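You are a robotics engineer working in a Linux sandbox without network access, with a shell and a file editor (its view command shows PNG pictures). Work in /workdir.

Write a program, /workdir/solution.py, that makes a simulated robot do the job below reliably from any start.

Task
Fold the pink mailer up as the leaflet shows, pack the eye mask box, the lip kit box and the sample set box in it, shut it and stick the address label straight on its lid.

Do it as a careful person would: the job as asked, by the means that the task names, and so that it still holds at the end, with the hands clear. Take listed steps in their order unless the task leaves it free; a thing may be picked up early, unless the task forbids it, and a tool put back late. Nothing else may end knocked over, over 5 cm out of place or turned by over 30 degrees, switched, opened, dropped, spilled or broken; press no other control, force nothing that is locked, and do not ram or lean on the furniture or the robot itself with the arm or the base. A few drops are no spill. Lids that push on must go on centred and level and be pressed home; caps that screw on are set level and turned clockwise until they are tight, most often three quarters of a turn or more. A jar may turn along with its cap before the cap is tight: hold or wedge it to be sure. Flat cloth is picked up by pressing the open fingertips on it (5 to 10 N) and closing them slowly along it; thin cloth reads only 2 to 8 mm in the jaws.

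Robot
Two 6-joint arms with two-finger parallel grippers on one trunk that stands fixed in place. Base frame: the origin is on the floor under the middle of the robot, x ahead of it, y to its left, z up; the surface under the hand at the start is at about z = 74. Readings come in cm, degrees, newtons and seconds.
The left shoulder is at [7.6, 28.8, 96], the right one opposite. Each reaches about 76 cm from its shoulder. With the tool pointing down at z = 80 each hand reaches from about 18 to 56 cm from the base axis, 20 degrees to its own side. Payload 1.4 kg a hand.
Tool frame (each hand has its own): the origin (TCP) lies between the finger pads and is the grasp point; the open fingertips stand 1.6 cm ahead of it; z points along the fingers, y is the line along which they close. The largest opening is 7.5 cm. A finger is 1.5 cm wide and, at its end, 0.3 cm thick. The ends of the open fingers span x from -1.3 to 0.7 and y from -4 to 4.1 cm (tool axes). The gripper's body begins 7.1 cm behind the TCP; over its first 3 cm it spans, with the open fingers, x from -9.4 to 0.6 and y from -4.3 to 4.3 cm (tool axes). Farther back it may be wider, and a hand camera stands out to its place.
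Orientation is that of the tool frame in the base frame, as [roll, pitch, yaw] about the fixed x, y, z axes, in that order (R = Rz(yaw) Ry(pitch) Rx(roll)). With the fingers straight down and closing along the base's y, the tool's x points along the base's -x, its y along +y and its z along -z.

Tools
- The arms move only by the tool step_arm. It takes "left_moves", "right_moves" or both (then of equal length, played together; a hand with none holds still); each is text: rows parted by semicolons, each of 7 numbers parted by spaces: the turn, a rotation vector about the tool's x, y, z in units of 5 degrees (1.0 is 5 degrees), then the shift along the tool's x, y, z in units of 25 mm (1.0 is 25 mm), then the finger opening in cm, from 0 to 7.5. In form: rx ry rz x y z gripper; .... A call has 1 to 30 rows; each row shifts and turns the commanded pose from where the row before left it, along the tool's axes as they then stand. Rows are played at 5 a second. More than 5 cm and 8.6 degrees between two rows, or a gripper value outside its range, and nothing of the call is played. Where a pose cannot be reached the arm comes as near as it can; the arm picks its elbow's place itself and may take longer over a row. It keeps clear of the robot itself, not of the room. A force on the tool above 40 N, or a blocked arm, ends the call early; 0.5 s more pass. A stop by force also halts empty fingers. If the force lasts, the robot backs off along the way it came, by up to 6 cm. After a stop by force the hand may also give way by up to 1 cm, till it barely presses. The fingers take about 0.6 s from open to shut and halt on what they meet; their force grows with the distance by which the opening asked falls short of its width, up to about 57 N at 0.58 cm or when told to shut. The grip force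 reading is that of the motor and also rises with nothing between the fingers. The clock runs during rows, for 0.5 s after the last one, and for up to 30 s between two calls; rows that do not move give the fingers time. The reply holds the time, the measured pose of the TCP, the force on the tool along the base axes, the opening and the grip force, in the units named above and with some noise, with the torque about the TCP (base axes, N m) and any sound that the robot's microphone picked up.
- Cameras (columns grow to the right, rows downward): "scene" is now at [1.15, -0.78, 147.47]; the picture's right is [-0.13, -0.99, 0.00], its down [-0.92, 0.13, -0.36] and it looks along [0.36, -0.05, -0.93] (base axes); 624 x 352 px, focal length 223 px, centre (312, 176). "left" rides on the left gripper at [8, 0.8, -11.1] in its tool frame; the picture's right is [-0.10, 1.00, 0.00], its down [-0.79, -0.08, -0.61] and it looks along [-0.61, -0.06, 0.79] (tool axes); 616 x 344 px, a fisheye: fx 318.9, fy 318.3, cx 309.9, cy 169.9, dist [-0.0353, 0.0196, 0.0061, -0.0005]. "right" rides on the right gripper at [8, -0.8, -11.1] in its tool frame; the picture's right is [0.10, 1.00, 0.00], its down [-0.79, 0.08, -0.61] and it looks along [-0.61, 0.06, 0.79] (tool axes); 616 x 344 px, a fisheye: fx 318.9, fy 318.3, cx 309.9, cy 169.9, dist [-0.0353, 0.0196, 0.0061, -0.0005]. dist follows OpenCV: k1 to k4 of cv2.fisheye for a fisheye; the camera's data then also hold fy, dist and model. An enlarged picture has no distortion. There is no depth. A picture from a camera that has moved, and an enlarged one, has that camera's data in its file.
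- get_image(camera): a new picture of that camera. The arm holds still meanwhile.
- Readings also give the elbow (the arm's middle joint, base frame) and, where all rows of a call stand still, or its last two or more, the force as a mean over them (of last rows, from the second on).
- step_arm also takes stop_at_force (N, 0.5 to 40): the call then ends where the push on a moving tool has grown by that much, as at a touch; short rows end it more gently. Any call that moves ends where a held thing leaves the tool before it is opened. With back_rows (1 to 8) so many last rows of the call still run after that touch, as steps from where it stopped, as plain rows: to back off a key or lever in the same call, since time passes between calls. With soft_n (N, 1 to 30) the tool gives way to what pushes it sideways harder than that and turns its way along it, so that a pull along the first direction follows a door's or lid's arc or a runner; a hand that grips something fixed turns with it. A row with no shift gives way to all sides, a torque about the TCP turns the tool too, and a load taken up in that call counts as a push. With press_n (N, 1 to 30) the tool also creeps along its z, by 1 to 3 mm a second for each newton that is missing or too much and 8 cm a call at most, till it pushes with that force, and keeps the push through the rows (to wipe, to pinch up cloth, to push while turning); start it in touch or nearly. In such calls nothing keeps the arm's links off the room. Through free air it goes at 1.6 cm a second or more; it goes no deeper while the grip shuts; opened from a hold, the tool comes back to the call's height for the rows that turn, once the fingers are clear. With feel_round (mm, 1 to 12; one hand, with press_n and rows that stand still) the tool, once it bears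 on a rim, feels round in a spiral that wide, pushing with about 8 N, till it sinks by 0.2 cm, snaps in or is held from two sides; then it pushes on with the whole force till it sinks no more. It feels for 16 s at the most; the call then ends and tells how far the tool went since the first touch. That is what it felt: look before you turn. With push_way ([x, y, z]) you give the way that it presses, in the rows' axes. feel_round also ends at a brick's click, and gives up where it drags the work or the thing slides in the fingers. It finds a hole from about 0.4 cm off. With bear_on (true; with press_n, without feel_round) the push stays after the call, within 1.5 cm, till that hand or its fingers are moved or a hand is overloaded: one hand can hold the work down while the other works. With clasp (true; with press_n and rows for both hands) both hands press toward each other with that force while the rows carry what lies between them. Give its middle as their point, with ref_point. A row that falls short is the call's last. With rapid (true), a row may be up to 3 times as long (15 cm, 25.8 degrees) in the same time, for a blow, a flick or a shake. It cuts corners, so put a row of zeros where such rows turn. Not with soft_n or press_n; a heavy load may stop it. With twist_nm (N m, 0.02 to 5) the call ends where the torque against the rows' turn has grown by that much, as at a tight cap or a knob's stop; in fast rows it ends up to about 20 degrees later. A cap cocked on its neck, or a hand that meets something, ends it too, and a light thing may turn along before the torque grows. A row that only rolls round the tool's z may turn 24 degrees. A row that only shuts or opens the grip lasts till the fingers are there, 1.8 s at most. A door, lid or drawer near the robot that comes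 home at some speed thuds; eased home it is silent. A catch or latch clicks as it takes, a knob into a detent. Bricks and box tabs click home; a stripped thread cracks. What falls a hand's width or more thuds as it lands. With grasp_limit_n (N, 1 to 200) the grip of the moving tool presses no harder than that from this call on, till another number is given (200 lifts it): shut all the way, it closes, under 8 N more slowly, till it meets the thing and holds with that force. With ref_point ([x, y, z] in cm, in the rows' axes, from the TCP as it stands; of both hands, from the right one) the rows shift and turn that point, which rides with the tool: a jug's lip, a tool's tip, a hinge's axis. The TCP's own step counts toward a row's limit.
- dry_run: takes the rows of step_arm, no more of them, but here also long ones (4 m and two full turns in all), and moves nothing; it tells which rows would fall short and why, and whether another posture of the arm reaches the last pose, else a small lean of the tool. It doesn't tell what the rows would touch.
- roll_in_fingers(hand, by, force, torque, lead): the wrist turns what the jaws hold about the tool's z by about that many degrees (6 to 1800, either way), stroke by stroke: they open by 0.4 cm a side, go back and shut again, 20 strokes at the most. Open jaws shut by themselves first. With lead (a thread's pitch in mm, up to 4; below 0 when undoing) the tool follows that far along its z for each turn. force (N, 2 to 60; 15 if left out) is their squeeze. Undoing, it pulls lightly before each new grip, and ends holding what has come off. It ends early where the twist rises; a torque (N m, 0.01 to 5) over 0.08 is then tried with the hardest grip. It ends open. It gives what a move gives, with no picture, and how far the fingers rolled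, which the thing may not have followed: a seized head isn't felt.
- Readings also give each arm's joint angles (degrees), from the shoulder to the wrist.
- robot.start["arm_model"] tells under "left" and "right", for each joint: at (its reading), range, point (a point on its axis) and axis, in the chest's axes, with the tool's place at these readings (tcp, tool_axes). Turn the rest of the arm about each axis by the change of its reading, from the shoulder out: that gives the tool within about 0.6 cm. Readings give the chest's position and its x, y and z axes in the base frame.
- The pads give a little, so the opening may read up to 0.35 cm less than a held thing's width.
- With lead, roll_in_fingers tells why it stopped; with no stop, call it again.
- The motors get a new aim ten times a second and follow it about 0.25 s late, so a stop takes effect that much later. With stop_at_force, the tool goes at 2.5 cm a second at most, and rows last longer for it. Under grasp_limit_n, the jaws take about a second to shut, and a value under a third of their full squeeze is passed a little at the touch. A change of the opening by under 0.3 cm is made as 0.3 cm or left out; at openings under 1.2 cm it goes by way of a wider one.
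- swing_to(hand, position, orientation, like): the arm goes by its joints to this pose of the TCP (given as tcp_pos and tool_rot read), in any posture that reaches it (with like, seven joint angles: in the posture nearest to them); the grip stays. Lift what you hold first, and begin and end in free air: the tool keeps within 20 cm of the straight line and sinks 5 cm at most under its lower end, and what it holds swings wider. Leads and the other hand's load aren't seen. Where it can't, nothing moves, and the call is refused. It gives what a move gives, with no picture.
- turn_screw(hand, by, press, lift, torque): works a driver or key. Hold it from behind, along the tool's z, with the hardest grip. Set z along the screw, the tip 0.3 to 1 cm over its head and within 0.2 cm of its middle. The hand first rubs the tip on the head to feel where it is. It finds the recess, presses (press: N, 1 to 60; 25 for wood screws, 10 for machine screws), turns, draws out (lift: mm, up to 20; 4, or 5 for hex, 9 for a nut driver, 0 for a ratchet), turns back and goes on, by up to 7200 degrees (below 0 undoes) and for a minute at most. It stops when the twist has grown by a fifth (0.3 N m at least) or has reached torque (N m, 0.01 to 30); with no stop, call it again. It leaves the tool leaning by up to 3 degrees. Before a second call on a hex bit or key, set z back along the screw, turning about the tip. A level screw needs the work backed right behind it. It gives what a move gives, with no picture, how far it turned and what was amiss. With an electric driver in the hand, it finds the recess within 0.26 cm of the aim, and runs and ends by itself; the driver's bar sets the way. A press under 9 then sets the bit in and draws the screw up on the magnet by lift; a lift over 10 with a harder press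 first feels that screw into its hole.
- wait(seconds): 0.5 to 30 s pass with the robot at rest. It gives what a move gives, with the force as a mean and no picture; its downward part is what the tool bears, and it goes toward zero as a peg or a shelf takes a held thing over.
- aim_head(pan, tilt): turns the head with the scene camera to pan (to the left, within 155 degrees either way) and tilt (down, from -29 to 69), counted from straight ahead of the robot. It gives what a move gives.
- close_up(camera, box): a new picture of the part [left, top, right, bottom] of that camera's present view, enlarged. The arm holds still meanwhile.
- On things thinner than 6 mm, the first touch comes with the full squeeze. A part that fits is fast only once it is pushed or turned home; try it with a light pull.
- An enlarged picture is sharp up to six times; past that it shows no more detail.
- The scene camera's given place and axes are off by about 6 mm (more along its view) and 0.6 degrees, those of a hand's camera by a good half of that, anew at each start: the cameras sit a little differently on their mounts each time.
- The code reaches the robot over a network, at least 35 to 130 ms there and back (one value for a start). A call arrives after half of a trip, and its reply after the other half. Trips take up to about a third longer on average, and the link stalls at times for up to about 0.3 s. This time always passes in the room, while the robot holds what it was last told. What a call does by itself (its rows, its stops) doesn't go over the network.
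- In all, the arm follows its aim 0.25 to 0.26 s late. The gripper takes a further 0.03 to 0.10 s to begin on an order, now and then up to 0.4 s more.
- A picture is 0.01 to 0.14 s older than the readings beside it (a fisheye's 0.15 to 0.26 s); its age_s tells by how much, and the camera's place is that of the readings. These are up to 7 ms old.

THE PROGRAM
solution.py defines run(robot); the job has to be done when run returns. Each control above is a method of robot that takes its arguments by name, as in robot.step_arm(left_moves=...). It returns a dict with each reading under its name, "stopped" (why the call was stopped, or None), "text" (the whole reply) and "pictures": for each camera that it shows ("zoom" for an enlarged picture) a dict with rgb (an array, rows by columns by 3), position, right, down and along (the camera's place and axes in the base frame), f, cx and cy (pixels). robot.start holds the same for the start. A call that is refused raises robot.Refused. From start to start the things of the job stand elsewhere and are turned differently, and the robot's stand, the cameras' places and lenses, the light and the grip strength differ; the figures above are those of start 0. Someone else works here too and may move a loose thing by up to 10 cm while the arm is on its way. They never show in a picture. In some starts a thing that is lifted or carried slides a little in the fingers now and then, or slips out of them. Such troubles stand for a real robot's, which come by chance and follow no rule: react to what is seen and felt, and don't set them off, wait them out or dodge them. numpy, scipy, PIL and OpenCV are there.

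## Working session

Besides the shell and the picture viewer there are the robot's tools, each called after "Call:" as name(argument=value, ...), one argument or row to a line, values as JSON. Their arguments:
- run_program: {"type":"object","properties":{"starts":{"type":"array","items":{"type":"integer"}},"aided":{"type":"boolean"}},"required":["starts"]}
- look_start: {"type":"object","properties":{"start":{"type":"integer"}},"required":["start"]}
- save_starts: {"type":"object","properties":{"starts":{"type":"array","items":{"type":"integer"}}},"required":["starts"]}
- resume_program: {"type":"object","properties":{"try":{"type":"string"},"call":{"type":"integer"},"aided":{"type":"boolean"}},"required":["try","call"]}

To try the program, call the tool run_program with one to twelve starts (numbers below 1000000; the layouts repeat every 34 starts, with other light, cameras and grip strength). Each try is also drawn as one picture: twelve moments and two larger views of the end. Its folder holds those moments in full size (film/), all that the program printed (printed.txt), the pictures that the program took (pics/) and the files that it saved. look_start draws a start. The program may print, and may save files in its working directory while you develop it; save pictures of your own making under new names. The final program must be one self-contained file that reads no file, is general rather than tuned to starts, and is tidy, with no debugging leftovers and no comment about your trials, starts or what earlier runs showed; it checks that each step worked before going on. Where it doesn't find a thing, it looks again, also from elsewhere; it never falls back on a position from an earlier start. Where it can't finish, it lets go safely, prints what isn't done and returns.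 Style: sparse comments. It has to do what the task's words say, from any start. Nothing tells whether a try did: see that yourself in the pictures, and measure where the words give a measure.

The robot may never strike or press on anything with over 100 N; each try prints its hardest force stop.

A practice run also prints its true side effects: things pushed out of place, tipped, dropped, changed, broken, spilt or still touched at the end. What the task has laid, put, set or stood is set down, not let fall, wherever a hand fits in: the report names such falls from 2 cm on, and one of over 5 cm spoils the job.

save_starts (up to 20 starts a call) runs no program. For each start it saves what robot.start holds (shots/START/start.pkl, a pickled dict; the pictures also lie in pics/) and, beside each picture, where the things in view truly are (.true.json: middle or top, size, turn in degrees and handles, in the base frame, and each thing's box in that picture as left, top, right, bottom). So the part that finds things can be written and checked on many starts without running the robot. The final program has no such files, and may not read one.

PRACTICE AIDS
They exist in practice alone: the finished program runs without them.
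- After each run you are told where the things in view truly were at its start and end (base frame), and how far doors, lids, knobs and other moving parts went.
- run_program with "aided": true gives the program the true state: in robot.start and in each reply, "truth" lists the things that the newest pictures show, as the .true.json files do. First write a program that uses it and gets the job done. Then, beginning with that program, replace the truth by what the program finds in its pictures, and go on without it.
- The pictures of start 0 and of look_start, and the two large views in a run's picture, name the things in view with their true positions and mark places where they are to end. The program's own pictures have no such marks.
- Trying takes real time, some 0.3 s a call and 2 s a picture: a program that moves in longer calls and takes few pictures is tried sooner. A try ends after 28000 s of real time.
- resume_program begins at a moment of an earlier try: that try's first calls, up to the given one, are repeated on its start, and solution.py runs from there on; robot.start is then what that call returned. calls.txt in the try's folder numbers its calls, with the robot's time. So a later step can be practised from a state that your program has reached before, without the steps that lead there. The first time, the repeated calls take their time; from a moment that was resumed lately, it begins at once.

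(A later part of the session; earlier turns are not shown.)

Call:
run_program(
  starts=[559,597,586,580,525,516,523,578,510,130,131,134],
)

```text
start 559: the program ran to its end; ended at 704 s after 324 calls; force stops 0; side effects: none; picture: runs/117_start559/film.png
truly, at the start (base frame, cm): pink mailer middle [35.6, 5.3, 74.1], turned -76.0 degrees; eye mask box middle [36.7, -26.2, 74.8], turned -53.0 degrees; pink mailer inside top [36.0, 5.4, 74.3], turned -76.0 degrees; lip kit box middle [51.4, -26.2, 74.8], turned 110.0 degrees; sample set box middle [55.5, -15.6, 74.8], turned 99.0 degrees; address label middle [33.4, 37.5, 81.5], turned -75.0 degrees; pink mailer front wall middle [26.9, 3.2, 74.1], turned to 0.0 degrees (shut 90.0, open 0.0); pink mailer left front ear middle [24.2, 14.5, 74.1], turned to -0.0 degrees (shut 90.0, open 0.0); pink mailer left outer wall middle [32.7, 17.5, 74.1], turned to -0.0 degrees (shut 90.0, open 0.0); pink mailer left wall top middle [31.8, 20.9, 74.1], turned to 0.0 degrees (shut 90.0, open 0.0); pink mailer left inner wall middle [31.0, 24.2, 74.1], turned to 0.0 degrees (shut 90.0, open 0.0); pink mailer right front ear middle [29.7, -8.1, 74.1], turned to -0.0 degrees (shut 90.0, open 0.0); pink mailer left back ear middle [41.5, 18.7, 74.1], turned to 0.0 degrees (shut 90.0, open 0.0); pink mailer back wall middle [44.4, 7.5, 74.1], turned to -0.0 degrees (shut 90.0, open 0.0); pink mailer right outer wall middle [38.6, -6.8, 74.1], turned to -0.0 degrees (shut 90.0, open 0.0); pink mailer right wall top middle [39.4, -10.2, 74.1], turned to 0.0 degrees (shut 90.0, open 0.0)
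truly, at the end (base frame, cm): pink mailer middle [43.4, 5.7, 74.1], turned -82.0 degrees; address label middle [44.0, 3.7, 80.4], turned -81.0 degrees; label feeder middle [36.8, 38.4, 77.7], turned -75.0 degrees; pink mailer left wall top middle [42.1, 14.7, 80.5], turned to 83.3 degrees (shut 90.0, open 0.0); pink mailer left front ear middle [38.9, 14.2, 77.2], turned to 89.5 degrees (shut 90.0, open 0.0); pink mailer left outer wall middle [42.1, 15.0, 77.3], turned to 89.6 degrees (shut 90.0, open 0.0); pink mailer left inner wall middle [42.2, 14.3, 77.4], turned to 96.0 degrees (shut 90.0, open 0.0); pink mailer left lid wing middle [42.4, 13.3, 77.9], turned to 103.1 degrees (shut 90.0, open 0.0); mailer leaflet middle [65.0, 45.2, 87.3], turned -90.0 degrees
truly, parts that move: pink mailer front wall turns from 90 (shut) to 0 (open) degrees: 0 at the start, 0 to 89.5 on the way, 89.3 at the end; pink mailer left front ear turns from 90 (shut) to 0 (open) degrees: -0 at the start, -0 to 147.8 on the way, 89.5 at the end; pink mailer left outer wall turns from 90 (shut) to 0 (open) degrees: -0 at the start, -0 to 90.4 on the way, 89.6 at the end; pink mailer left wall top turns from 90 (shut) to 0 (open) degrees: 0 at the start, 0 to 99.3 on the way, 83.3 at the end; pink mailer left inner wall turns from 90 (shut) to 0 (open) degrees: 0 at the start, 0 to 110.6 on the way, 96 at the end; pink mailer right front ear turns from 90 (shut) to 0 (open) degrees: -0 at the start, -0 to 172 on the way, 89.5 at the end; pink mailer left back ear turns from 90 (shut) to 0 (open) degrees: 0 at the start, -1.1 to 152.5 on the way, 89.5 at the end; pink mailer back wall turns from 90 (shut) to 0 (open) degrees: -0 at the start, -1 to 137.3 on the way, 90.9 at the end
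DONE

start 597: the program ran to its end; ended at 653 s after 309 calls; force stops 0; side effects: none; picture: runs/117_start597/film.png
truly, at the start (base frame, cm): pink mailer middle [42.2, 10.4, 74.1], turned -98.0 degrees; eye mask box middle [54.5, -14.1, 74.8], turned 94.0 degrees; pink mailer inside top [42.6, 10.3, 74.3], turned -98.0 degrees; lip kit box middle [43.0, -39.4, 74.8], turned 141.0 degrees; sample set box middle [35.2, -22.7, 74.8], turned -170.0 degrees; address label middle [39.0, 46.6, 81.5], turned -83.0 degrees; pink mailer front wall middle [33.3, 11.7, 74.1], turned to 0.0 degrees (shut 90.0, open 0.0); pink mailer right inner wall middle [39.4, -8.8, 74.1], turned to 0.0 degrees (shut 90.0, open 0.0); pink mailer left front ear middle [35.1, 23.2, 74.1], turned to -0.0 degrees (shut 90.0, open 0.0); pink mailer right wall top middle [39.9, -5.5, 74.1], turned to 0.0 degrees (shut 90.0, open 0.0); pink mailer right front ear middle [31.7, 0.2, 74.1], turned to -0.0 degrees (shut 90.0, open 0.0); pink mailer left outer wall middle [44.1, 22.7, 74.1], turned to -0.0 degrees (shut 90.0, open 0.0); pink mailer right outer wall middle [40.4, -2.0, 74.1], turned to -0.0 degrees (shut 90.0, open 0.0); pink mailer left wall top middle [44.6, 26.2, 74.1], turned to 0.0 degrees (shut 90.0, open 0.0); pink mailer right back ear middle [49.3, -2.5, 74.1], turned to 0.0 degrees (shut 90.0, open 0.0); pink mailer left inner wall middle [45.1, 29.6, 74.1], turned to 0.0 degrees (shut 90.0, open 0.0)
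truly, at the end (base frame, cm): pink mailer middle [47.3, 0.2, 74.1], turned -99.0 degrees; address label middle [46.6, -1.9, 80.4], turned -99.0 degrees; label feeder middle [42.6, 47.0, 77.7], turned -83.0 degrees; mailer leaflet middle [61.1, 45.1, 87.3], turned -92.0 degrees; pink mailer right wall top middle [45.9, -8.7, 80.5], turned to 80.9 degrees (shut 90.0, open 0.0); pink mailer right front ear middle [42.6, -8.2, 77.2], turned to 89.5 degrees (shut 90.0, open 0.0)
truly, parts that move: pink mailer front wall turns from 90 (shut) to 0 (open) degrees: 0 at the start, 0 to 89.5 on the way, 89.4 at the end; pink mailer right inner wall turns from 90 (shut) to 0 (open) degrees: 0 at the start, 0 to 104.5 on the way, 98.4 at the end; pink mailer left front ear turns from 90 (shut) to 0 (open) degrees: -0 at the start, -0 to 153.5 on the way, 89.6 at the end; pink mailer right wall top turns from 90 (shut) to 0 (open) degrees: 0 at the start, 0 to 99.2 on the way, 80.9 at the end; pink mailer right front ear turns from 90 (shut) to 0 (open) degrees: -0 at the start, -0 to 172 on the way, 89.5 at the end; pink mailer left outer wall turns from 90 (shut) to 0 (open) degrees: -0 at the start, -0 to 90.4 on the way, 89.6 at the end; pink mailer right outer wall turns from 90 (shut) to 0 (open) degrees: -0 at the start, -5.1 to 90.4 on the way, 89.6 at the end; pink mailer left wall top turns from 90 (shut) to 0 (open) degrees: 0 at the start, 0 to 95.7 on the way, 81.8 at the end
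DONE

start 586: the program ran to its end; ended at 697 s after 321 calls; force stops 0; side effects: none; picture: runs/117_start586/film.png
truly, at the start (base frame, cm): pink mailer middle [46.8, -4.7, 74.1], turned -7.0 degrees; eye mask box middle [30.7, -37.2, 74.8], turned -133.0 degrees; pink mailer inside top [46.9, -4.3, 74.3], turned -7.0 degrees; lip kit box middle [44.8, -32.1, 74.8], turned 125.0 degrees; sample set box middle [34.8, -22.2, 74.8], turned 162.0 degrees; address label middle [37.2, 43.9, 81.5], turned -91.0 degrees; pink mailer left inner wall middle [27.6, -2.4, 74.1], turned to 0.0 degrees (shut 90.0, open 0.0); pink mailer left back ear middle [36.3, 5.5, 74.1], turned to 0.0 degrees (shut 90.0, open 0.0); pink mailer left wall top middle [31.0, -2.8, 74.1], turned to 0.0 degrees (shut 90.0, open 0.0); pink mailer left outer wall middle [34.4, -3.2, 74.1], turned to -0.0 degrees (shut 90.0, open 0.0); pink mailer left lid wing middle [38.5, 14.4, 74.1], turned to 0.0 degrees (shut 90.0, open 0.0); pink mailer left front ear middle [34.3, -12.2, 74.1], turned to -0.0 degrees (shut 90.0, open 0.0); pink mailer back wall middle [47.9, 4.3, 74.1], turned to -0.0 degrees (shut 90.0, open 0.0); pink mailer lid middle [48.9, 13.2, 74.1], turned to -0.0 degrees (shut 90.0, open 0.0); pink mailer front wall middle [45.8, -13.6, 74.1], turned to 0.0 degrees (shut 90.0, open 0.0); pink mailer tuck flap middle [49.9, 21.6, 74.1], turned to -0.0 degrees (shut 90.0, open 0.0)
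truly, at the end (base frame, cm): pink mailer middle [47.6, -0.4, 74.1], turned -98.0 degrees; address label middle [47.6, -2.0, 80.4], turned -98.0 degrees; label feeder middle [40.7, 43.8, 77.7], turned -91.0 degrees; mailer leaflet middle [62.2, 46.7, 87.3], turned -88.0 degrees; pink mailer right wall top middle [46.3, -9.3, 80.5], turned to 82.0 degrees (shut 90.0, open 0.0)
truly, parts that move: pink mailer left inner wall turns from 90 (shut) to 0 (open) degrees: 0 at the start, 0 to 100.8 on the way, 92.4 at the end; pink mailer left back ear turns from 90 (shut) to 0 (open) degrees: 0 at the start, -1.1 to 165.6 on the way, 90 at the end; pink mailer left wall top turns from 90 (shut) to 0 (open) degrees: 0 at the start, 0 to 98.2 on the way, 87 at the end; pink mailer left outer wall turns from 90 (shut) to 0 (open) degrees: -0 at the start, -0 to 90.4 on the way, 89.6 at the end; pink mailer left lid wing turns from 90 (shut) to 0 (open) degrees: 0 at the start, -1.3 to 172 on the way, 103 at the end; pink mailer left front ear turns from 90 (shut) to 0 (open) degrees: -0 at the start, -0 to 148.7 on the way, 89.5 at the end; pink mailer back wall turns from 90 (shut) to 0 (open) degrees: -0 at the start, -1 to 137.2 on the way, 91.1 at the end; pink mailer lid turns from 90 (shut) to 0 (open) degrees: -0 at the start, -2 to 91.3 on the way, 91.2 at the end
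DONE

start 580: the program ran to its end; ended at 652 s after 306 calls; force stops 0; side effects: none; picture: runs/117_start580/film.png
truly, at the start (base frame, cm): pink mailer middle [37.9, -0.3, 74.1], turned -75.0 degrees; eye mask box middle [31.5, -22.7, 74.8], turned -128.0 degrees; pink mailer inside top [38.3, -0.2, 74.3], turned -75.0 degrees; lip kit box middle [46.1, -30.5, 74.8], turned -76.0 degrees; sample set box middle [66.7, -17.3, 74.8], turned 161.0 degrees; address label middle [47.1, 41.1, 81.5], turned -82.0 degrees; pink mailer left wall top middle [33.8, 15.1, 74.1], turned to 0.0 degrees (shut 90.0, open 0.0); pink mailer left outer wall middle [34.7, 11.8, 74.1], turned to -0.0 degrees (shut 90.0, open 0.0); pink mailer left front ear middle [26.3, 8.7, 74.1], turned to -0.0 degrees (shut 90.0, open 0.0); pink mailer left inner wall middle [33.0, 18.5, 74.1], turned to 0.0 degrees (shut 90.0, open 0.0); pink mailer right front ear middle [32.2, -13.8, 74.1], turned to -0.0 degrees (shut 90.0, open 0.0); pink mailer right inner wall middle [42.8, -19.1, 74.1], turned to 0.0 degrees (shut 90.0, open 0.0); pink mailer right wall top middle [42.0, -15.8, 74.1], turned to 0.0 degrees (shut 90.0, open 0.0); pink mailer right outer wall middle [41.1, -12.4, 74.1], turned to -0.0 degrees (shut 90.0, open 0.0); pink mailer left back ear middle [43.6, 13.2, 74.1], turned to 0.0 degrees (shut 90.0, open 0.0); pink mailer front wall middle [29.2, -2.6, 74.1], turned to 0.0 degrees (shut 90.0, open 0.0)
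truly, at the end (base frame, cm): pink mailer middle [42.7, 6.8, 74.1], turned -83.0 degrees; address label middle [42.9, 4.9, 80.4], turned -83.0 degrees; label feeder middle [50.6, 41.6, 77.7], turned -82.0 degrees; pink mailer left wall top middle [41.6, 15.7, 80.5], turned to 83.2 degrees (shut 90.0, open 0.0); pink mailer left front ear middle [38.3, 15.3, 77.2], turned to 89.5 degrees (shut 90.0, open 0.0); pink mailer left outer wall middle [41.6, 16.1, 77.3], turned to 89.6 degrees (shut 90.0, open 0.0); pink mailer left inner wall middle [41.7, 15.3, 77.4], turned to 96.1 degrees (shut 90.0, open 0.0); pink mailer left lid wing middle [41.9, 14.4, 77.9], turned to 103.1 degrees (shut 90.0, open 0.0)
truly, parts that move: pink mailer left wall top turns from 90 (shut) to 0 (open) degrees: 0 at the start, 0 to 98.6 on the way, 83.2 at the end; pink mailer left outer wall turns from 90 (shut) to 0 (open) degrees: -0 at the start, -0 to 90.4 on the way, 89.6 at the end; pink mailer left front ear turns from 90 (shut) to 0 (open) degrees: -0 at the start, -0 to 147.9 on the way, 89.5 at the end; pink mailer left inner wall turns from 90 (shut) to 0 (open) degrees: 0 at the start, 0 to 110.3 on the way, 96.1 at the end; pink mailer right front ear turns from 90 (shut) to 0 (open) degrees: -0 at the start, -0 to 172 on the way, 89.5 at the end; pink mailer right inner wall turns from 90 (shut) to 0 (open) degrees: 0 at the start, 0 to 104.6 on the way, 96.6 at the end; pink mailer right wall top turns from 90 (shut) to 0 (open) degrees: 0 at the start, 0 to 99.3 on the way, 82.7 at the end; pink mailer right outer wall turns from 90 (shut) to 0 (open) degrees: -0 at the start, -0.2 to 90.4 on the way, 89.6 at the end
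DONE

start 525: the program ran to its end; ended at 674 s after 324 calls; force stops 0; side effects: none; picture: runs/117_start525/film.png
truly, at the start (base frame, cm): pink mailer middle [35.6, 5.3, 74.1], turned -76.0 degrees; eye mask box middle [36.7, -26.2, 74.8], turned -53.0 degrees; pink mailer inside top [36.0, 5.4, 74.3], turned -76.0 degrees; lip kit box middle [51.4, -26.2, 74.8], turned 109.0 degrees; sample set box middle [55.5, -15.7, 74.8], turned 99.0 degrees; address label middle [33.4, 37.5, 81.5], turned -75.0 degrees; pink mailer right inner wall middle [40.2, -13.6, 74.1], turned to 0.0 degrees (shut 90.0, open 0.0); pink mailer right wall top middle [39.4, -10.2, 74.1], turned to 0.0 degrees (shut 90.0, open 0.0); pink mailer left outer wall middle [32.7, 17.5, 74.1], turned to -0.0 degrees (shut 90.0, open 0.0); pink mailer left front ear middle [24.2, 14.5, 74.1], turned to -0.0 degrees (shut 90.0, open 0.0); pink mailer left wall top middle [31.8, 20.8, 74.1], turned to 0.0 degrees (shut 90.0, open 0.0); pink mailer right front ear middle [29.7, -8.1, 74.1], turned to -0.0 degrees (shut 90.0, open 0.0); pink mailer right outer wall middle [38.6, -6.8, 74.1], turned to -0.0 degrees (shut 90.0, open 0.0); pink mailer left inner wall middle [31.0, 24.2, 74.1], turned to 0.0 degrees (shut 90.0, open 0.0); pink mailer front wall middle [26.9, 3.2, 74.1], turned to 0.0 degrees (shut 90.0, open 0.0); pink mailer left back ear middle [41.5, 18.7, 74.1], turned to 0.0 degrees (shut 90.0, open 0.0)
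truly, at the end (base frame, cm): pink mailer middle [42.8, 6.5, 74.1], turned -81.0 degrees; address label middle [43.1, 4.4, 80.4], turned -81.0 degrees; label feeder middle [36.8, 38.4, 77.7], turned -75.0 degrees; pink mailer left wall top middle [41.4, 15.4, 80.5], turned to 84.5 degrees (shut 90.0, open 0.0); pink mailer left outer wall middle [41.4, 15.7, 77.3], turned to 89.6 degrees (shut 90.0, open 0.0); pink mailer left inner wall middle [41.5, 15.0, 77.4], turned to 94.8 degrees (shut 90.0, open 0.0); pink mailer left lid wing middle [41.7, 14.1, 77.9], turned to 103.1 degrees (shut 90.0, open 0.0); mailer leaflet middle [65.0, 45.2, 87.3], turned -90.0 degrees
truly, parts that move: pink mailer right inner wall turns from 90 (shut) to 0 (open) degrees: 0 at the start, 0 to 108.9 on the way, 98.6 at the end; pink mailer right wall top turns from 90 (shut) to 0 (open) degrees: 0 at the start, 0 to 99 on the way, 80.6 at the end; pink mailer left outer wall turns from 90 (shut) to 0 (open) degrees: -0 at the start, -0 to 90.4 on the way, 89.6 at the end; pink mailer left front ear turns from 90 (shut) to 0 (open) degrees: -0 at the start, -0 to 152.6 on the way, 89.5 at the end; pink mailer left wall top turns from 90 (shut) to 0 (open) degrees: 0 at the start, 0 to 97 on the way, 84.5 at the end; pink mailer right front ear turns from 90 (shut) to 0 (open) degrees: -0 at the start, -0 to 172 on the way, 89.5 at the end; pink mailer right outer wall turns from 90 (shut) to 0 (open) degrees: -0 at the start, -2.9 to 90.4 on the way, 89.6 at the end; pink mailer left inner wall turns from 90 (shut) to 0 (open) degrees: 0 at the start, 0 to 102.3 on the way, 94.8 at the end
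DONE

start 516: the program ran to its end; ended at 639 s after 306 calls; force stops 0; side effects: none; picture: runs/117_start516/film.png
truly, at the start (base frame, cm): pink mailer middle [23.9, 6.4, 74.1], turned -94.0 degrees; eye mask box middle [40.1, -33.2, 74.8], turned -136.0 degrees; pink mailer inside top [24.3, 6.4, 74.3], turned -94.0 degrees; lip kit box middle [24.3, -38.7, 74.8], turned -130.0 degrees; sample set box middle [33.4, -16.1, 74.8], turned 48.0 degrees; address label middle [30.5, 43.0, 81.5], turned -116.0 degrees; pink mailer back wall middle [32.9, 5.8, 74.1], turned to -0.0 degrees (shut 90.0, open 0.0); pink mailer right inner wall middle [22.5, -12.9, 74.1], turned to 0.0 degrees (shut 90.0, open 0.0); pink mailer right wall top middle [22.8, -9.5, 74.1], turned to 0.0 degrees (shut 90.0, open 0.0); pink mailer right back ear middle [32.0, -5.8, 74.1], turned to 0.0 degrees (shut 90.0, open 0.0); pink mailer right outer wall middle [23.0, -6.0, 74.1], turned to -0.0 degrees (shut 90.0, open 0.0); pink mailer front wall middle [14.9, 7.1, 74.1], turned to -0.0 degrees (shut 90.0, open 0.0); pink mailer left outer wall middle [24.7, 18.9, 74.1], turned to -0.0 degrees (shut 90.0, open 0.0); pink mailer left back ear middle [33.6, 17.4, 74.1], turned to 0.0 degrees (shut 90.0, open 0.0); pink mailer right lid wing middle [41.1, -5.3, 74.1], turned to 0.0 degrees (shut 90.0, open 0.0); pink mailer lid middle [41.8, 5.2, 74.1], turned to -0.0 degrees (shut 90.0, open 0.0)
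truly, at the end (base frame, cm): pink mailer middle [43.2, -1.8, 74.1], turned -109.0 degrees; address label middle [42.5, -3.8, 80.4], turned -109.0 degrees; label feeder middle [33.7, 41.5, 77.7], turned -116.0 degrees; mailer leaflet middle [58.1, 40.4, 87.3], turned -91.0 degrees; pink mailer right wall top middle [40.3, -10.3, 80.5], turned to 82.2 degrees (shut 90.0, open 0.0); pink mailer right outer wall middle [40.2, -10.7, 77.3], turned to 89.6 degrees (shut 90.0, open 0.0); pink mailer right front ear middle [37.2, -9.3, 77.2], turned to 89.5 degrees (shut 90.0, open 0.0); pink mailer right inner wall middle [40.5, -10.0, 77.4], turned to 97.1 degrees (shut 90.0, open 0.0); pink mailer right lid wing middle [40.8, -9.1, 77.9], turned to 103.1 degrees (shut 90.0, open 0.0)
truly, parts that move: pink mailer back wall turns from 90 (shut) to 0 (open) degrees: -0 at the start, -1.2 to 136.8 on the way, 91 at the end; pink mailer right inner wall turns from 90 (shut) to 0 (open) degrees: 0 at the start, 0 to 105 on the way, 97.1 at the end; pink mailer right wall top turns from 90 (shut) to 0 (open) degrees: 0 at the start, 0 to 99.3 on the way, 82.2 at the end; pink mailer right back ear turns from 90 (shut) to 0 (open) degrees: 0 at the start, -0.5 to 151.5 on the way, 89.5 at the end; pink mailer right outer wall turns from 90 (shut) to 0 (open) degrees: -0 at the start, -1.7 to 90.4 on the way, 89.6 at the end; pink mailer front wall turns from 90 (shut) to 0 (open) degrees: -0 at the start, -0 to 89.5 on the way, 89.4 at the end; pink mailer left outer wall turns from 90 (shut) to 0 (open) degrees: -0 at the start, -0 to 90.4 on the way, 89.6 at the end; pink mailer left back ear turns from 90 (shut) to 0 (open) degrees: 0 at the start, -0.5 to 167.9 on the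 way, 90.6 at the end
DONE

start 523: the program ran to its end; ended at 746 s after 379 calls; force stops 1, the hardest at 40 N; side effects: none; picture: runs/117_start523/film.png
truly, at the start (base frame, cm): pink mailer middle [41.2, 1.5, 74.1], turned -96.0 degrees; eye mask box middle [37.9, -34.9, 74.8], turned 92.0 degrees; pink mailer inside top [41.6, 1.4, 74.3], turned -96.0 degrees; lip kit box middle [46.6, -30.1, 74.8], turned 76.0 degrees; sample set box middle [55.6, -30.6, 74.8], turned -32.0 degrees; address label middle [40.5, 35.6, 81.5], turned -91.0 degrees; label feeder middle [44.1, 35.5, 77.7], turned -91.0 degrees; pink mailer right inner wall middle [39.1, -17.8, 74.1], turned to 0.0 degrees (shut 90.0, open 0.0); pink mailer right wall top middle [39.5, -14.4, 74.1], turned to 0.0 degrees (shut 90.0, open 0.0); pink mailer right front ear middle [31.1, -9.1, 74.1], turned to -0.0 degrees (shut 90.0, open 0.0); pink mailer right outer wall middle [39.8, -10.9, 74.1], turned to -0.0 degrees (shut 90.0, open 0.0); pink mailer right back ear middle [48.8, -11.0, 74.1], turned to 0.0 degrees (shut 90.0, open 0.0); pink mailer left inner wall middle [43.2, 20.8, 74.1], turned to 0.0 degrees (shut 90.0, open 0.0); mailer leaflet middle [62.1, 40.5, 87.3], turned -89.0 degrees; pink mailer front wall middle [32.2, 2.4, 74.1], turned to 0.0 degrees (shut 90.0, open 0.0); pink mailer left wall top middle [42.9, 17.4, 74.1], turned to 0.0 degrees (shut 90.0, open 0.0)
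truly, at the end (base frame, cm): pink mailer middle [43.0, 6.2, 74.1], turned -82.0 degrees; address label middle [43.1, 4.6, 80.4], turned -84.0 degrees; pink mailer lid middle [43.1, 6.2, 80.2], turned to 91.3 degrees (shut 90.0, open 0.0); pink mailer right wall top middle [44.2, -2.8, 80.5], turned to 80.9 degrees (shut 90.0, open 0.0); pink mailer right lid wing middle [44.1, -1.4, 77.9], turned to 103.3 degrees (shut 90.0, open 0.0); pink mailer back wall middle [48.8, 7.0, 77.3], turned to 91.0 degrees (shut 90.0, open 0.0); pink mailer right inner wall middle [44.1, -2.4, 77.5], turned to 98.4 degrees (shut 90.0, open 0.0); pink mailer right outer wall middle [44.2, -3.1, 77.3], turned to 89.6 degrees (shut 90.0, open 0.0); pink mailer right front ear middle [40.9, -3.2, 77.2], turned to 89.5 degrees (shut 90.0, open 0.0); pink mailer tuck flap middle [37.4, 5.4, 77.2], turned to 88.2 degrees (shut 90.0, open 0.0); pink mailer front wall middle [37.1, 5.4, 77.3], turned to 89.3 degrees (shut 90.0, open 0.0); pink mailer left lid wing middle [42.1, 13.8, 77.9], turned to 103.1 degrees (shut 90.0, open 0.0); pink mailer left wall top middle [41.8, 15.1, 80.5], turned to 81.5 degrees (shut 90.0, open 0.0); pink mailer left inner wall middle [41.9, 14.7, 77.5], turned to 97.8 degrees (shut 90.0, open 0.0); pink mailer left outer wall middle [41.8, 15.5, 77.3], turned to 89.6 degrees (shut 90.0, open 0.0); pink mailer left front ear middle [38.5, 14.7, 77.2], turned to 89.5 degrees (shut 90.0, open 0.0)
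truly, parts that move: pink mailer right inner wall turns from 90 (shut) to 0 (open) degrees: 0 at the start, 0 to 109.1 on the way, 98.4 at the end; pink mailer right wall top turns from 90 (shut) to 0 (open) degrees: 0 at the start, 0 to 98.4 on the way, 80.9 at the end; pink mailer right front ear turns from 90 (shut) to 0 (open) degrees: -0 at the start, -0 to 172 on the way, 89.5 at the end; pink mailer right outer wall turns from 90 (shut) to 0 (open) degrees: -0 at the start, -1 to 90.4 on the way, 89.6 at the end; pink mailer right back ear turns from 90 (shut) to 0 (open) degrees: 0 at the start, -1.7 to 155.8 on the way, 89.5 at the end; pink mailer left inner wall turns from 90 (shut) to 0 (open) degrees: 0 at the start, 0 to 105.7 on the way, 97.8 at the end; pink mailer front wall turns from 90 (shut) to 0 (open) degrees: 0 at the start, 0 to 91.2 on the way, 89.3 at the end; pink mailer left wall top turns from 90 (shut) to 0 (open) degrees: 0 at the start, 0 to 98.3 on the way, 81.5 at the end
DONE

start 578: the program ran to its end; ended at 630 s after 309 calls; force stops 0; side effects: none; picture: runs/117_start578/film.png
truly, at the start (base frame, cm): pink mailer middle [30.8, 7.3, 74.1], turned -103.0 degrees; eye mask box middle [32.4, -26.6, 74.8], turned 145.0 degrees; pink mailer inside top [31.2, 7.2, 74.3], turned -103.0 degrees; lip kit box middle [26.0, -43.5, 74.8], turned -168.0 degrees; sample set box middle [51.3, -22.8, 74.8], turned -83.0 degrees; address label middle [21.4, 38.8, 81.5], turned -83.0 degrees; pink mailer back wall middle [39.7, 5.3, 74.1], turned to -0.0 degrees (shut 90.0, open 0.0); pink mailer left outer wall middle [33.5, 19.5, 74.1], turned to -0.0 degrees (shut 90.0, open 0.0); pink mailer front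 wall middle [22.0, 9.2, 74.1], turned to 0.0 degrees (shut 90.0, open 0.0); pink mailer left back ear middle [42.1, 16.7, 74.1], turned to 0.0 degrees (shut 90.0, open 0.0); pink mailer left front ear middle [24.7, 20.6, 74.1], turned to -0.0 degrees (shut 90.0, open 0.0); pink mailer left wall top middle [34.3, 22.9, 74.1], turned to 0.0 degrees (shut 90.0, open 0.0); pink mailer right outer wall middle [28.1, -4.9, 74.1], turned to -0.0 degrees (shut 90.0, open 0.0); pink mailer right back ear middle [37.0, -6.0, 74.1], turned to 0.0 degrees (shut 90.0, open 0.0); pink mailer left inner wall middle [35.0, 26.2, 74.1], turned to 0.0 degrees (shut 90.0, open 0.0); pink mailer right front ear middle [19.6, -2.1, 74.1], turned to -0.0 degrees (shut 90.0, open 0.0)
truly, at the end (base frame, cm): address label middle [20.5, 45.8, 81.5], turned -81.0 degrees; label feeder middle [24.0, 46.3, 77.7], turned -81.0 degrees; pink mailer left wall top middle [40.8, 15.3, 80.5], turned to 81.7 degrees (shut 90.0, open 0.0); mailer leaflet middle [58.4, 41.2, 87.3], turned -90.0 degrees; pink mailer left outer wall middle [40.8, 15.7, 77.3], turned to 89.6 degrees (shut 90.0, open 0.0); pink mailer left inner wall middle [40.9, 15.0, 77.4], turned to 97.6 degrees (shut 90.0, open 0.0); pink mailer left lid wing middle [41.1, 14.0, 77.9], turned to 103.2 degrees (shut 90.0, open 0.0)
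truly, parts that move: pink mailer back wall turns from 90 (shut) to 0 (open) degrees: -0 at the start, -1 to 136.8 on the way, 91.1 at the end; pink mailer left outer wall turns from 90 (shut) to 0 (open) degrees: -0 at the start, -0 to 90.4 on the way, 89.6 at the end; pink mailer front wall turns from 90 (shut) to 0 (open) degrees: 0 at the start, 0 to 89.5 on the way, 89.2 at the end; pink mailer left back ear turns from 90 (shut) to 0 (open) degrees: 0 at the start, -0.5 to 162.8 on the way, 89.5 at the end; pink mailer left front ear turns from 90 (shut) to 0 (open) degrees: -0 at the start, -0 to 153.1 on the way, 89.5 at the end; pink mailer left wall top turns from 90 (shut) to 0 (open) degrees: 0 at the start, 0 to 98.5 on the way, 81.7 at the end; pink mailer right outer wall turns from 90 (shut) to 0 (open) degrees: -0 at the start, -0 to 90.4 on the way, 89.6 at the end; pink mailer right back ear turns from 90 (shut) to 0 (open) degrees: 0 at the start, -1.2 to 149 on the way, 89.5 at the end
FAILED stick_label Failed('the label could not be taken') call 308 ['drive:2560', 'stick_label:2471']

start 510: the program ran to its end; ended at 708 s after 356 calls; force stops 0; side effects: none; picture: runs/117_start510/film.png
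truly, at the start (base frame, cm): pink mailer middle [30.8, 7.3, 74.1], turned -103.0 degrees; eye mask box middle [32.4, -26.6, 74.8], turned 145.0 degrees; pink mailer inside top [31.2, 7.2, 74.3], turned -103.0 degrees; lip kit box middle [26.0, -43.5, 74.8], turned -168.0 degrees; sample set box middle [51.3, -22.8, 74.8], turned -83.0 degrees; address label middle [21.4, 38.8, 81.5], turned -83.0 degrees; pink mailer back wall middle [39.7, 5.3, 74.1], turned to -0.0 degrees (shut 90.0, open 0.0); pink mailer front wall middle [22.0, 9.2, 74.1], turned to 0.0 degrees (shut 90.0, open 0.0); pink mailer left outer wall middle [33.5, 19.5, 74.1], turned to -0.0 degrees (shut 90.0, open 0.0); pink mailer left back ear middle [42.1, 16.7, 74.1], turned to 0.0 degrees (shut 90.0, open 0.0); pink mailer left front ear middle [24.7, 20.6, 74.1], turned to -0.0 degrees (shut 90.0, open 0.0); pink mailer left wall top middle [34.3, 22.9, 74.1], turned to 0.0 degrees (shut 90.0, open 0.0); pink mailer right outer wall middle [28.1, -4.9, 74.1], turned to -0.0 degrees (shut 90.0, open 0.0); pink mailer right back ear middle [37.0, -6.0, 74.1], turned to 0.0 degrees (shut 90.0, open 0.0); pink mailer right front ear middle [19.6, -2.1, 74.1], turned to -0.0 degrees (shut 90.0, open 0.0); pink mailer left inner wall middle [35.0, 26.2, 74.1], turned to 0.0 degrees (shut 90.0, open 0.0)
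truly, at the end (base frame, cm): pink mailer middle [45.8, -0.4, 74.1], turned -98.0 degrees; pink mailer inside top [46.2, -0.4, 74.3], turned -98.0 degrees; address label middle [45.2, -2.6, 80.4], turned -97.0 degrees; label feeder middle [25.3, 40.0, 77.7], turned -79.0 degrees; mailer leaflet middle [58.4, 41.2, 87.3], turned -90.0 degrees; pink mailer right wall top middle [44.5, -9.3, 80.5], turned to 81.3 degrees (shut 90.0, open 0.0)
truly, parts that move: pink mailer back wall turns from 90 (shut) to 0 (open) degrees: -0 at the start, -1.2 to 136.8 on the way, 90.8 at the end; pink mailer front wall turns from 90 (shut) to 0 (open) degrees: 0 at the start, 0 to 89.5 on the way, 89.4 at the end; pink mailer left outer wall turns from 90 (shut) to 0 (open) degrees: -0 at the start, -0 to 90.4 on the way, 90.4 at the end; pink mailer left back ear turns from 90 (shut) to 0 (open) degrees: 0 at the start, -1 to 153.7 on the way, 89.5 at the end; pink mailer left front ear turns from 90 (shut) to 0 (open) degrees: -0 at the start, -0 to 166.6 on the way, 89.9 at the end; pink mailer left wall top turns from 90 (shut) to 0 (open) degrees: 0 at the start, 0 to 98.9 on the way, 84.8 at the end; pink mailer right outer wall turns from 90 (shut) to 0 (open) degrees: -0 at the start, -3 to 90.4 on the way, 89.6 at the end; pink mailer right back ear turns from 90 (shut) to 0 (open) degrees: 0 at the start, 0 to 148.6 on the way, 89.5 at the end
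DONE

start 130: the program ran to its end; ended at 694 s after 344 calls; force stops 0; side effects: none; picture: runs/117_start130/film.png
truly, at the start (base frame, cm): pink mailer middle [37.3, -2.6, 74.1], turned -146.0 degrees; eye mask box middle [25.1, -34.1, 74.8], turned 165.0 degrees; pink mailer inside top [37.5, -3.0, 74.3], turned -146.0 degrees; lip kit box middle [43.0, -38.0, 74.8], turned -53.0 degrees; sample set box middle [34.6, -33.6, 74.8], turned -89.0 degrees; address label middle [27.3, 39.9, 81.5], turned -120.0 degrees; pink mailer right front ear middle [22.6, -1.7, 74.1], turned to -0.0 degrees (shut 90.0, open 0.0); pink mailer front wall middle [32.2, 4.9, 74.1], turned to 0.0 degrees (shut 90.0, open 0.0); pink mailer right outer wall middle [26.9, -9.6, 74.1], turned to -0.0 degrees (shut 90.0, open 0.0); pink mailer right lid wing middle [38.5, -23.5, 74.1], turned to 0.0 degrees (shut 90.0, open 0.0); pink mailer right back ear middle [32.6, -16.5, 74.1], turned to 0.0 degrees (shut 90.0, open 0.0); pink mailer right wall top middle [24.0, -11.5, 74.1], turned to 0.0 degrees (shut 90.0, open 0.0); pink mailer right inner wall middle [21.1, -13.5, 74.1], turned to 0.0 degrees (shut 90.0, open 0.0); pink mailer left front ear middle [41.9, 11.2, 74.1], turned to -0.0 degrees (shut 90.0, open 0.0); pink mailer back wall middle [42.3, -10.2, 74.1], turned to -0.0 degrees (shut 90.0, open 0.0); pink mailer left outer wall middle [47.6, 4.3, 74.1], turned to -0.0 degrees (shut 90.0, open 0.0)
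truly, at the end (base frame, cm): pink mailer middle [42.1, -2.0, 74.1], turned -98.0 degrees; address label middle [41.9, -3.7, 80.4], turned -99.0 degrees; label feeder middle [30.4, 38.1, 77.7], turned -120.0 degrees; mailer leaflet middle [56.4, 40.4, 87.3], turned -85.0 degrees; pink mailer right wall top middle [40.8, -10.9, 80.5], turned to 81.2 degrees (shut 90.0, open 0.0); pink mailer right front ear middle [37.6, -10.5, 77.2], turned to 89.7 degrees (shut 90.0, open 0.0); pink mailer right outer wall middle [40.8, -11.3, 77.3], turned to 89.6 degrees (shut 90.0, open 0.0); pink mailer right inner wall middle [40.9, -10.6, 77.5], turned to 98.1 degrees (shut 90.0, open 0.0); pink mailer right lid wing middle [41.1, -9.6, 77.9], turned to 103.1 degrees (shut 90.0, open 0.0)
truly, parts that move: pink mailer right front ear turns from 90 (shut) to 0 (open) degrees: -0 at the start, -0 to 172 on the way, 89.7 at the end; pink mailer front wall turns from 90 (shut) to 0 (open) degrees: 0 at the start, 0 to 89.5 on the way, 89.4 at the end; pink mailer right outer wall turns from 90 (shut) to 0 (open) degrees: -0 at the start, -5 to 90.4 on the way, 89.6 at the end; pink mailer right lid wing turns from 90 (shut) to 0 (open) degrees: 0 at the start, -24 to 172 on the way, 103.1 at the end; pink mailer right back ear turns from 90 (shut) to 0 (open) degrees: 0 at the start, -0.2 to 144.1 on the way, 89.5 at the end; pink mailer right wall top turns from 90 (shut) to 0 (open) degrees: 0 at the start, 0 to 98.6 on the way, 81.2 at the end; pink mailer right inner wall turns from 90 (shut) to 0 (open) degrees: 0 at the start, 0 to 108 on the way, 98.1 at the end; pink mailer left front ear turns from 90 (shut) to 0 (open) degrees: -0 at the start, -0 to 149.5 on the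 way, 89.5 at the end
DONE

start 131: the program ran to its end; ended at 669 s after 322 calls; force stops 0; side effects: none; picture: runs/117_start131/film.png
truly, at the start (base frame, cm): pink mailer middle [28.2, 21.7, 74.1], turned -104.0 degrees; eye mask box middle [25.2, -15.1, 74.8], turned -15.0 degrees; pink mailer inside top [28.6, 21.6, 74.3], turned -104.0 degrees; lip kit box middle [52.2, -25.3, 74.8], turned 41.0 degrees; sample set box middle [41.1, -11.9, 74.8], turned -42.0 degrees; address label middle [28.0, 56.1, 81.5], turned -119.0 degrees; pink mailer left back ear middle [39.7, 30.8, 74.1], turned to 0.0 degrees (shut 90.0, open 0.0); pink mailer back wall middle [37.0, 19.5, 74.1], turned to -0.0 degrees (shut 90.0, open 0.0); pink mailer left outer wall middle [31.2, 33.8, 74.1], turned to -0.0 degrees (shut 90.0, open 0.0); pink mailer left lid wing middle [48.2, 27.5, 74.1], turned to 0.0 degrees (shut 90.0, open 0.0); pink mailer left wall top middle [32.1, 37.2, 74.1], turned to 0.0 degrees (shut 90.0, open 0.0); pink mailer lid middle [45.6, 17.3, 74.1], turned to -0.0 degrees (shut 90.0, open 0.0); pink mailer left inner wall middle [32.9, 40.5, 74.1], turned to 0.0 degrees (shut 90.0, open 0.0); pink mailer left front ear middle [22.4, 35.1, 74.1], turned to -0.0 degrees (shut 90.0, open 0.0); pink mailer front wall middle [19.4, 23.9, 74.1], turned to 0.0 degrees (shut 90.0, open 0.0); pink mailer right back ear middle [34.0, 8.2, 74.1], turned to 0.0 degrees (shut 90.0, open 0.0)
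truly, at the end (base frame, cm): pink mailer middle [45.7, -0.4, 74.1], turned -110.0 degrees; pink mailer inside top [46.0, -0.5, 74.3], turned -110.0 degrees; address label middle [44.7, -2.1, 80.4], turned -110.0 degrees; label feeder middle [31.1, 54.3, 77.7], turned -119.0 degrees; mailer leaflet middle [55.5, 55.8, 87.3], turned -93.0 degrees; pink mailer right wall top middle [42.5, -8.8, 80.5], turned to 81.5 degrees (shut 90.0, open 0.0)
truly, parts that move: pink mailer left back ear turns from 90 (shut) to 0 (open) degrees: 0 at the start, -1.1 to 165.3 on the way, 90.7 at the end; pink mailer back wall turns from 90 (shut) to 0 (open) degrees: -0 at the start, -0.4 to 137.8 on the way, 90.8 at the end; pink mailer left outer wall turns from 90 (shut) to 0 (open) degrees: -0 at the start, -0 to 90.5 on the way, 90.4 at the end; pink mailer left lid wing turns from 90 (shut) to 0 (open) degrees: 0 at the start, -1.3 to 172 on the way, 103 at the end; pink mailer left wall top turns from 90 (shut) to 0 (open) degrees: 0 at the start, 0 to 90.3 on the way, 81.1 at the end; pink mailer lid turns from 90 (shut) to 0 (open) degrees: -0 at the start, -8.7 to 91.5 on the way, 91.5 at the end; pink mailer left inner wall turns from 90 (shut) to 0 (open) degrees: 0 at the start, 0 to 107.3 on the way, 98.2 at the end; pink mailer left front ear turns from 90 (shut) to 0 (open) degrees: -0 at the start, -0 to 155.5 on the way, 90.6 at the end
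DONE

start 134: the program ran to its end; ended at 666 s after 325 calls; force stops 0; side effects: none; picture: runs/117_start134/film.png
truly, at the start (base frame, cm): pink mailer middle [38.5, -10.3, 74.1], turned 4.0 degrees; eye mask box middle [30.5, -40.9, 74.8], turned 5.0 degrees; pink mailer inside top [38.5, -9.9, 74.3], turned 4.0 degrees; lip kit box middle [49.1, -29.9, 74.8], turned -54.0 degrees; sample set box middle [35.2, -30.5, 74.8], turned 167.0 degrees; address label middle [31.6, 38.2, 81.5], turned -90.0 degrees; pink mailer left back ear middle [26.3, -2.2, 74.1], turned to 0.0 degrees (shut 90.0, open 0.0); pink mailer left lid wing middle [26.7, 6.9, 74.1], turned to 0.0 degrees (shut 90.0, open 0.0); pink mailer back wall middle [37.9, -1.3, 74.1], turned to -0.0 degrees (shut 90.0, open 0.0); pink mailer lid middle [37.2, 7.6, 74.1], turned to -0.0 degrees (shut 90.0, open 0.0); pink mailer left outer wall middle [26.0, -11.2, 74.1], turned to -0.0 degrees (shut 90.0, open 0.0); pink mailer left wall top middle [22.6, -11.4, 74.1], turned to 0.0 degrees (shut 90.0, open 0.0); pink mailer left inner wall middle [19.1, -11.7, 74.1], turned to 0.0 degrees (shut 90.0, open 0.0); pink mailer tuck flap middle [36.6, 16.1, 74.1], turned to -0.0 degrees (shut 90.0, open 0.0); pink mailer left front ear middle [27.5, -20.0, 74.1], turned to -0.0 degrees (shut 90.0, open 0.0); pink mailer front wall middle [39.1, -19.3, 74.1], turned to 0.0 degrees (shut 90.0, open 0.0)
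truly, at the end (base frame, cm): pink mailer middle [42.7, 5.5, 74.1], turned -79.0 degrees; address label middle [43.3, 3.6, 80.4], turned -78.0 degrees; label feeder middle [35.1, 38.2, 77.7], turned -90.0 degrees; pink mailer left wall top middle [40.9, 14.4, 80.5], turned to 84.6 degrees (shut 90.0, open 0.0); mailer leaflet middle [58.5, 43.5, 87.3], turned -90.0 degrees; pink mailer left outer wall middle [40.8, 14.7, 77.3], turned to 89.6 degrees (shut 90.0, open 0.0); pink mailer left inner wall middle [41.0, 14.0, 77.4], turned to 94.7 degrees (shut 90.0, open 0.0); pink mailer left lid wing middle [41.2, 13.1, 77.9], turned to 103.1 degrees (shut 90.0, open 0.0)
truly, parts that move: pink mailer left back ear turns from 90 (shut) to 0 (open) degrees: 0 at the start, 0 to 166.6 on the way, 89.5 at the end; pink mailer left lid wing turns from 90 (shut) to 0 (open) degrees: 0 at the start, -1.4 to 172 on the way, 103.1 at the end; pink mailer back wall turns from 90 (shut) to 0 (open) degrees: -0 at the start, -1 to 136.5 on the way, 91 at the end; pink mailer lid turns from 90 (shut) to 0 (open) degrees: -0 at the start, -2.2 to 91.4 on the way, 91.3 at the end; pink mailer left outer wall turns from 90 (shut) to 0 (open) degrees: -0 at the start, -0 to 90.5 on the way, 89.6 at the end; pink mailer left wall top turns from 90 (shut) to 0 (open) degrees: 0 at the start, 0 to 98.9 on the way, 84.6 at the end; pink mailer left inner wall turns from 90 (shut) to 0 (open) degrees: 0 at the start, 0 to 108.7 on the way, 94.7 at the end; pink mailer tuck flap turns from 90 (shut) to 0 (open) degrees: -0 at the start, -0 to 115.2 on the way, 88.2 at the end
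DONE
```

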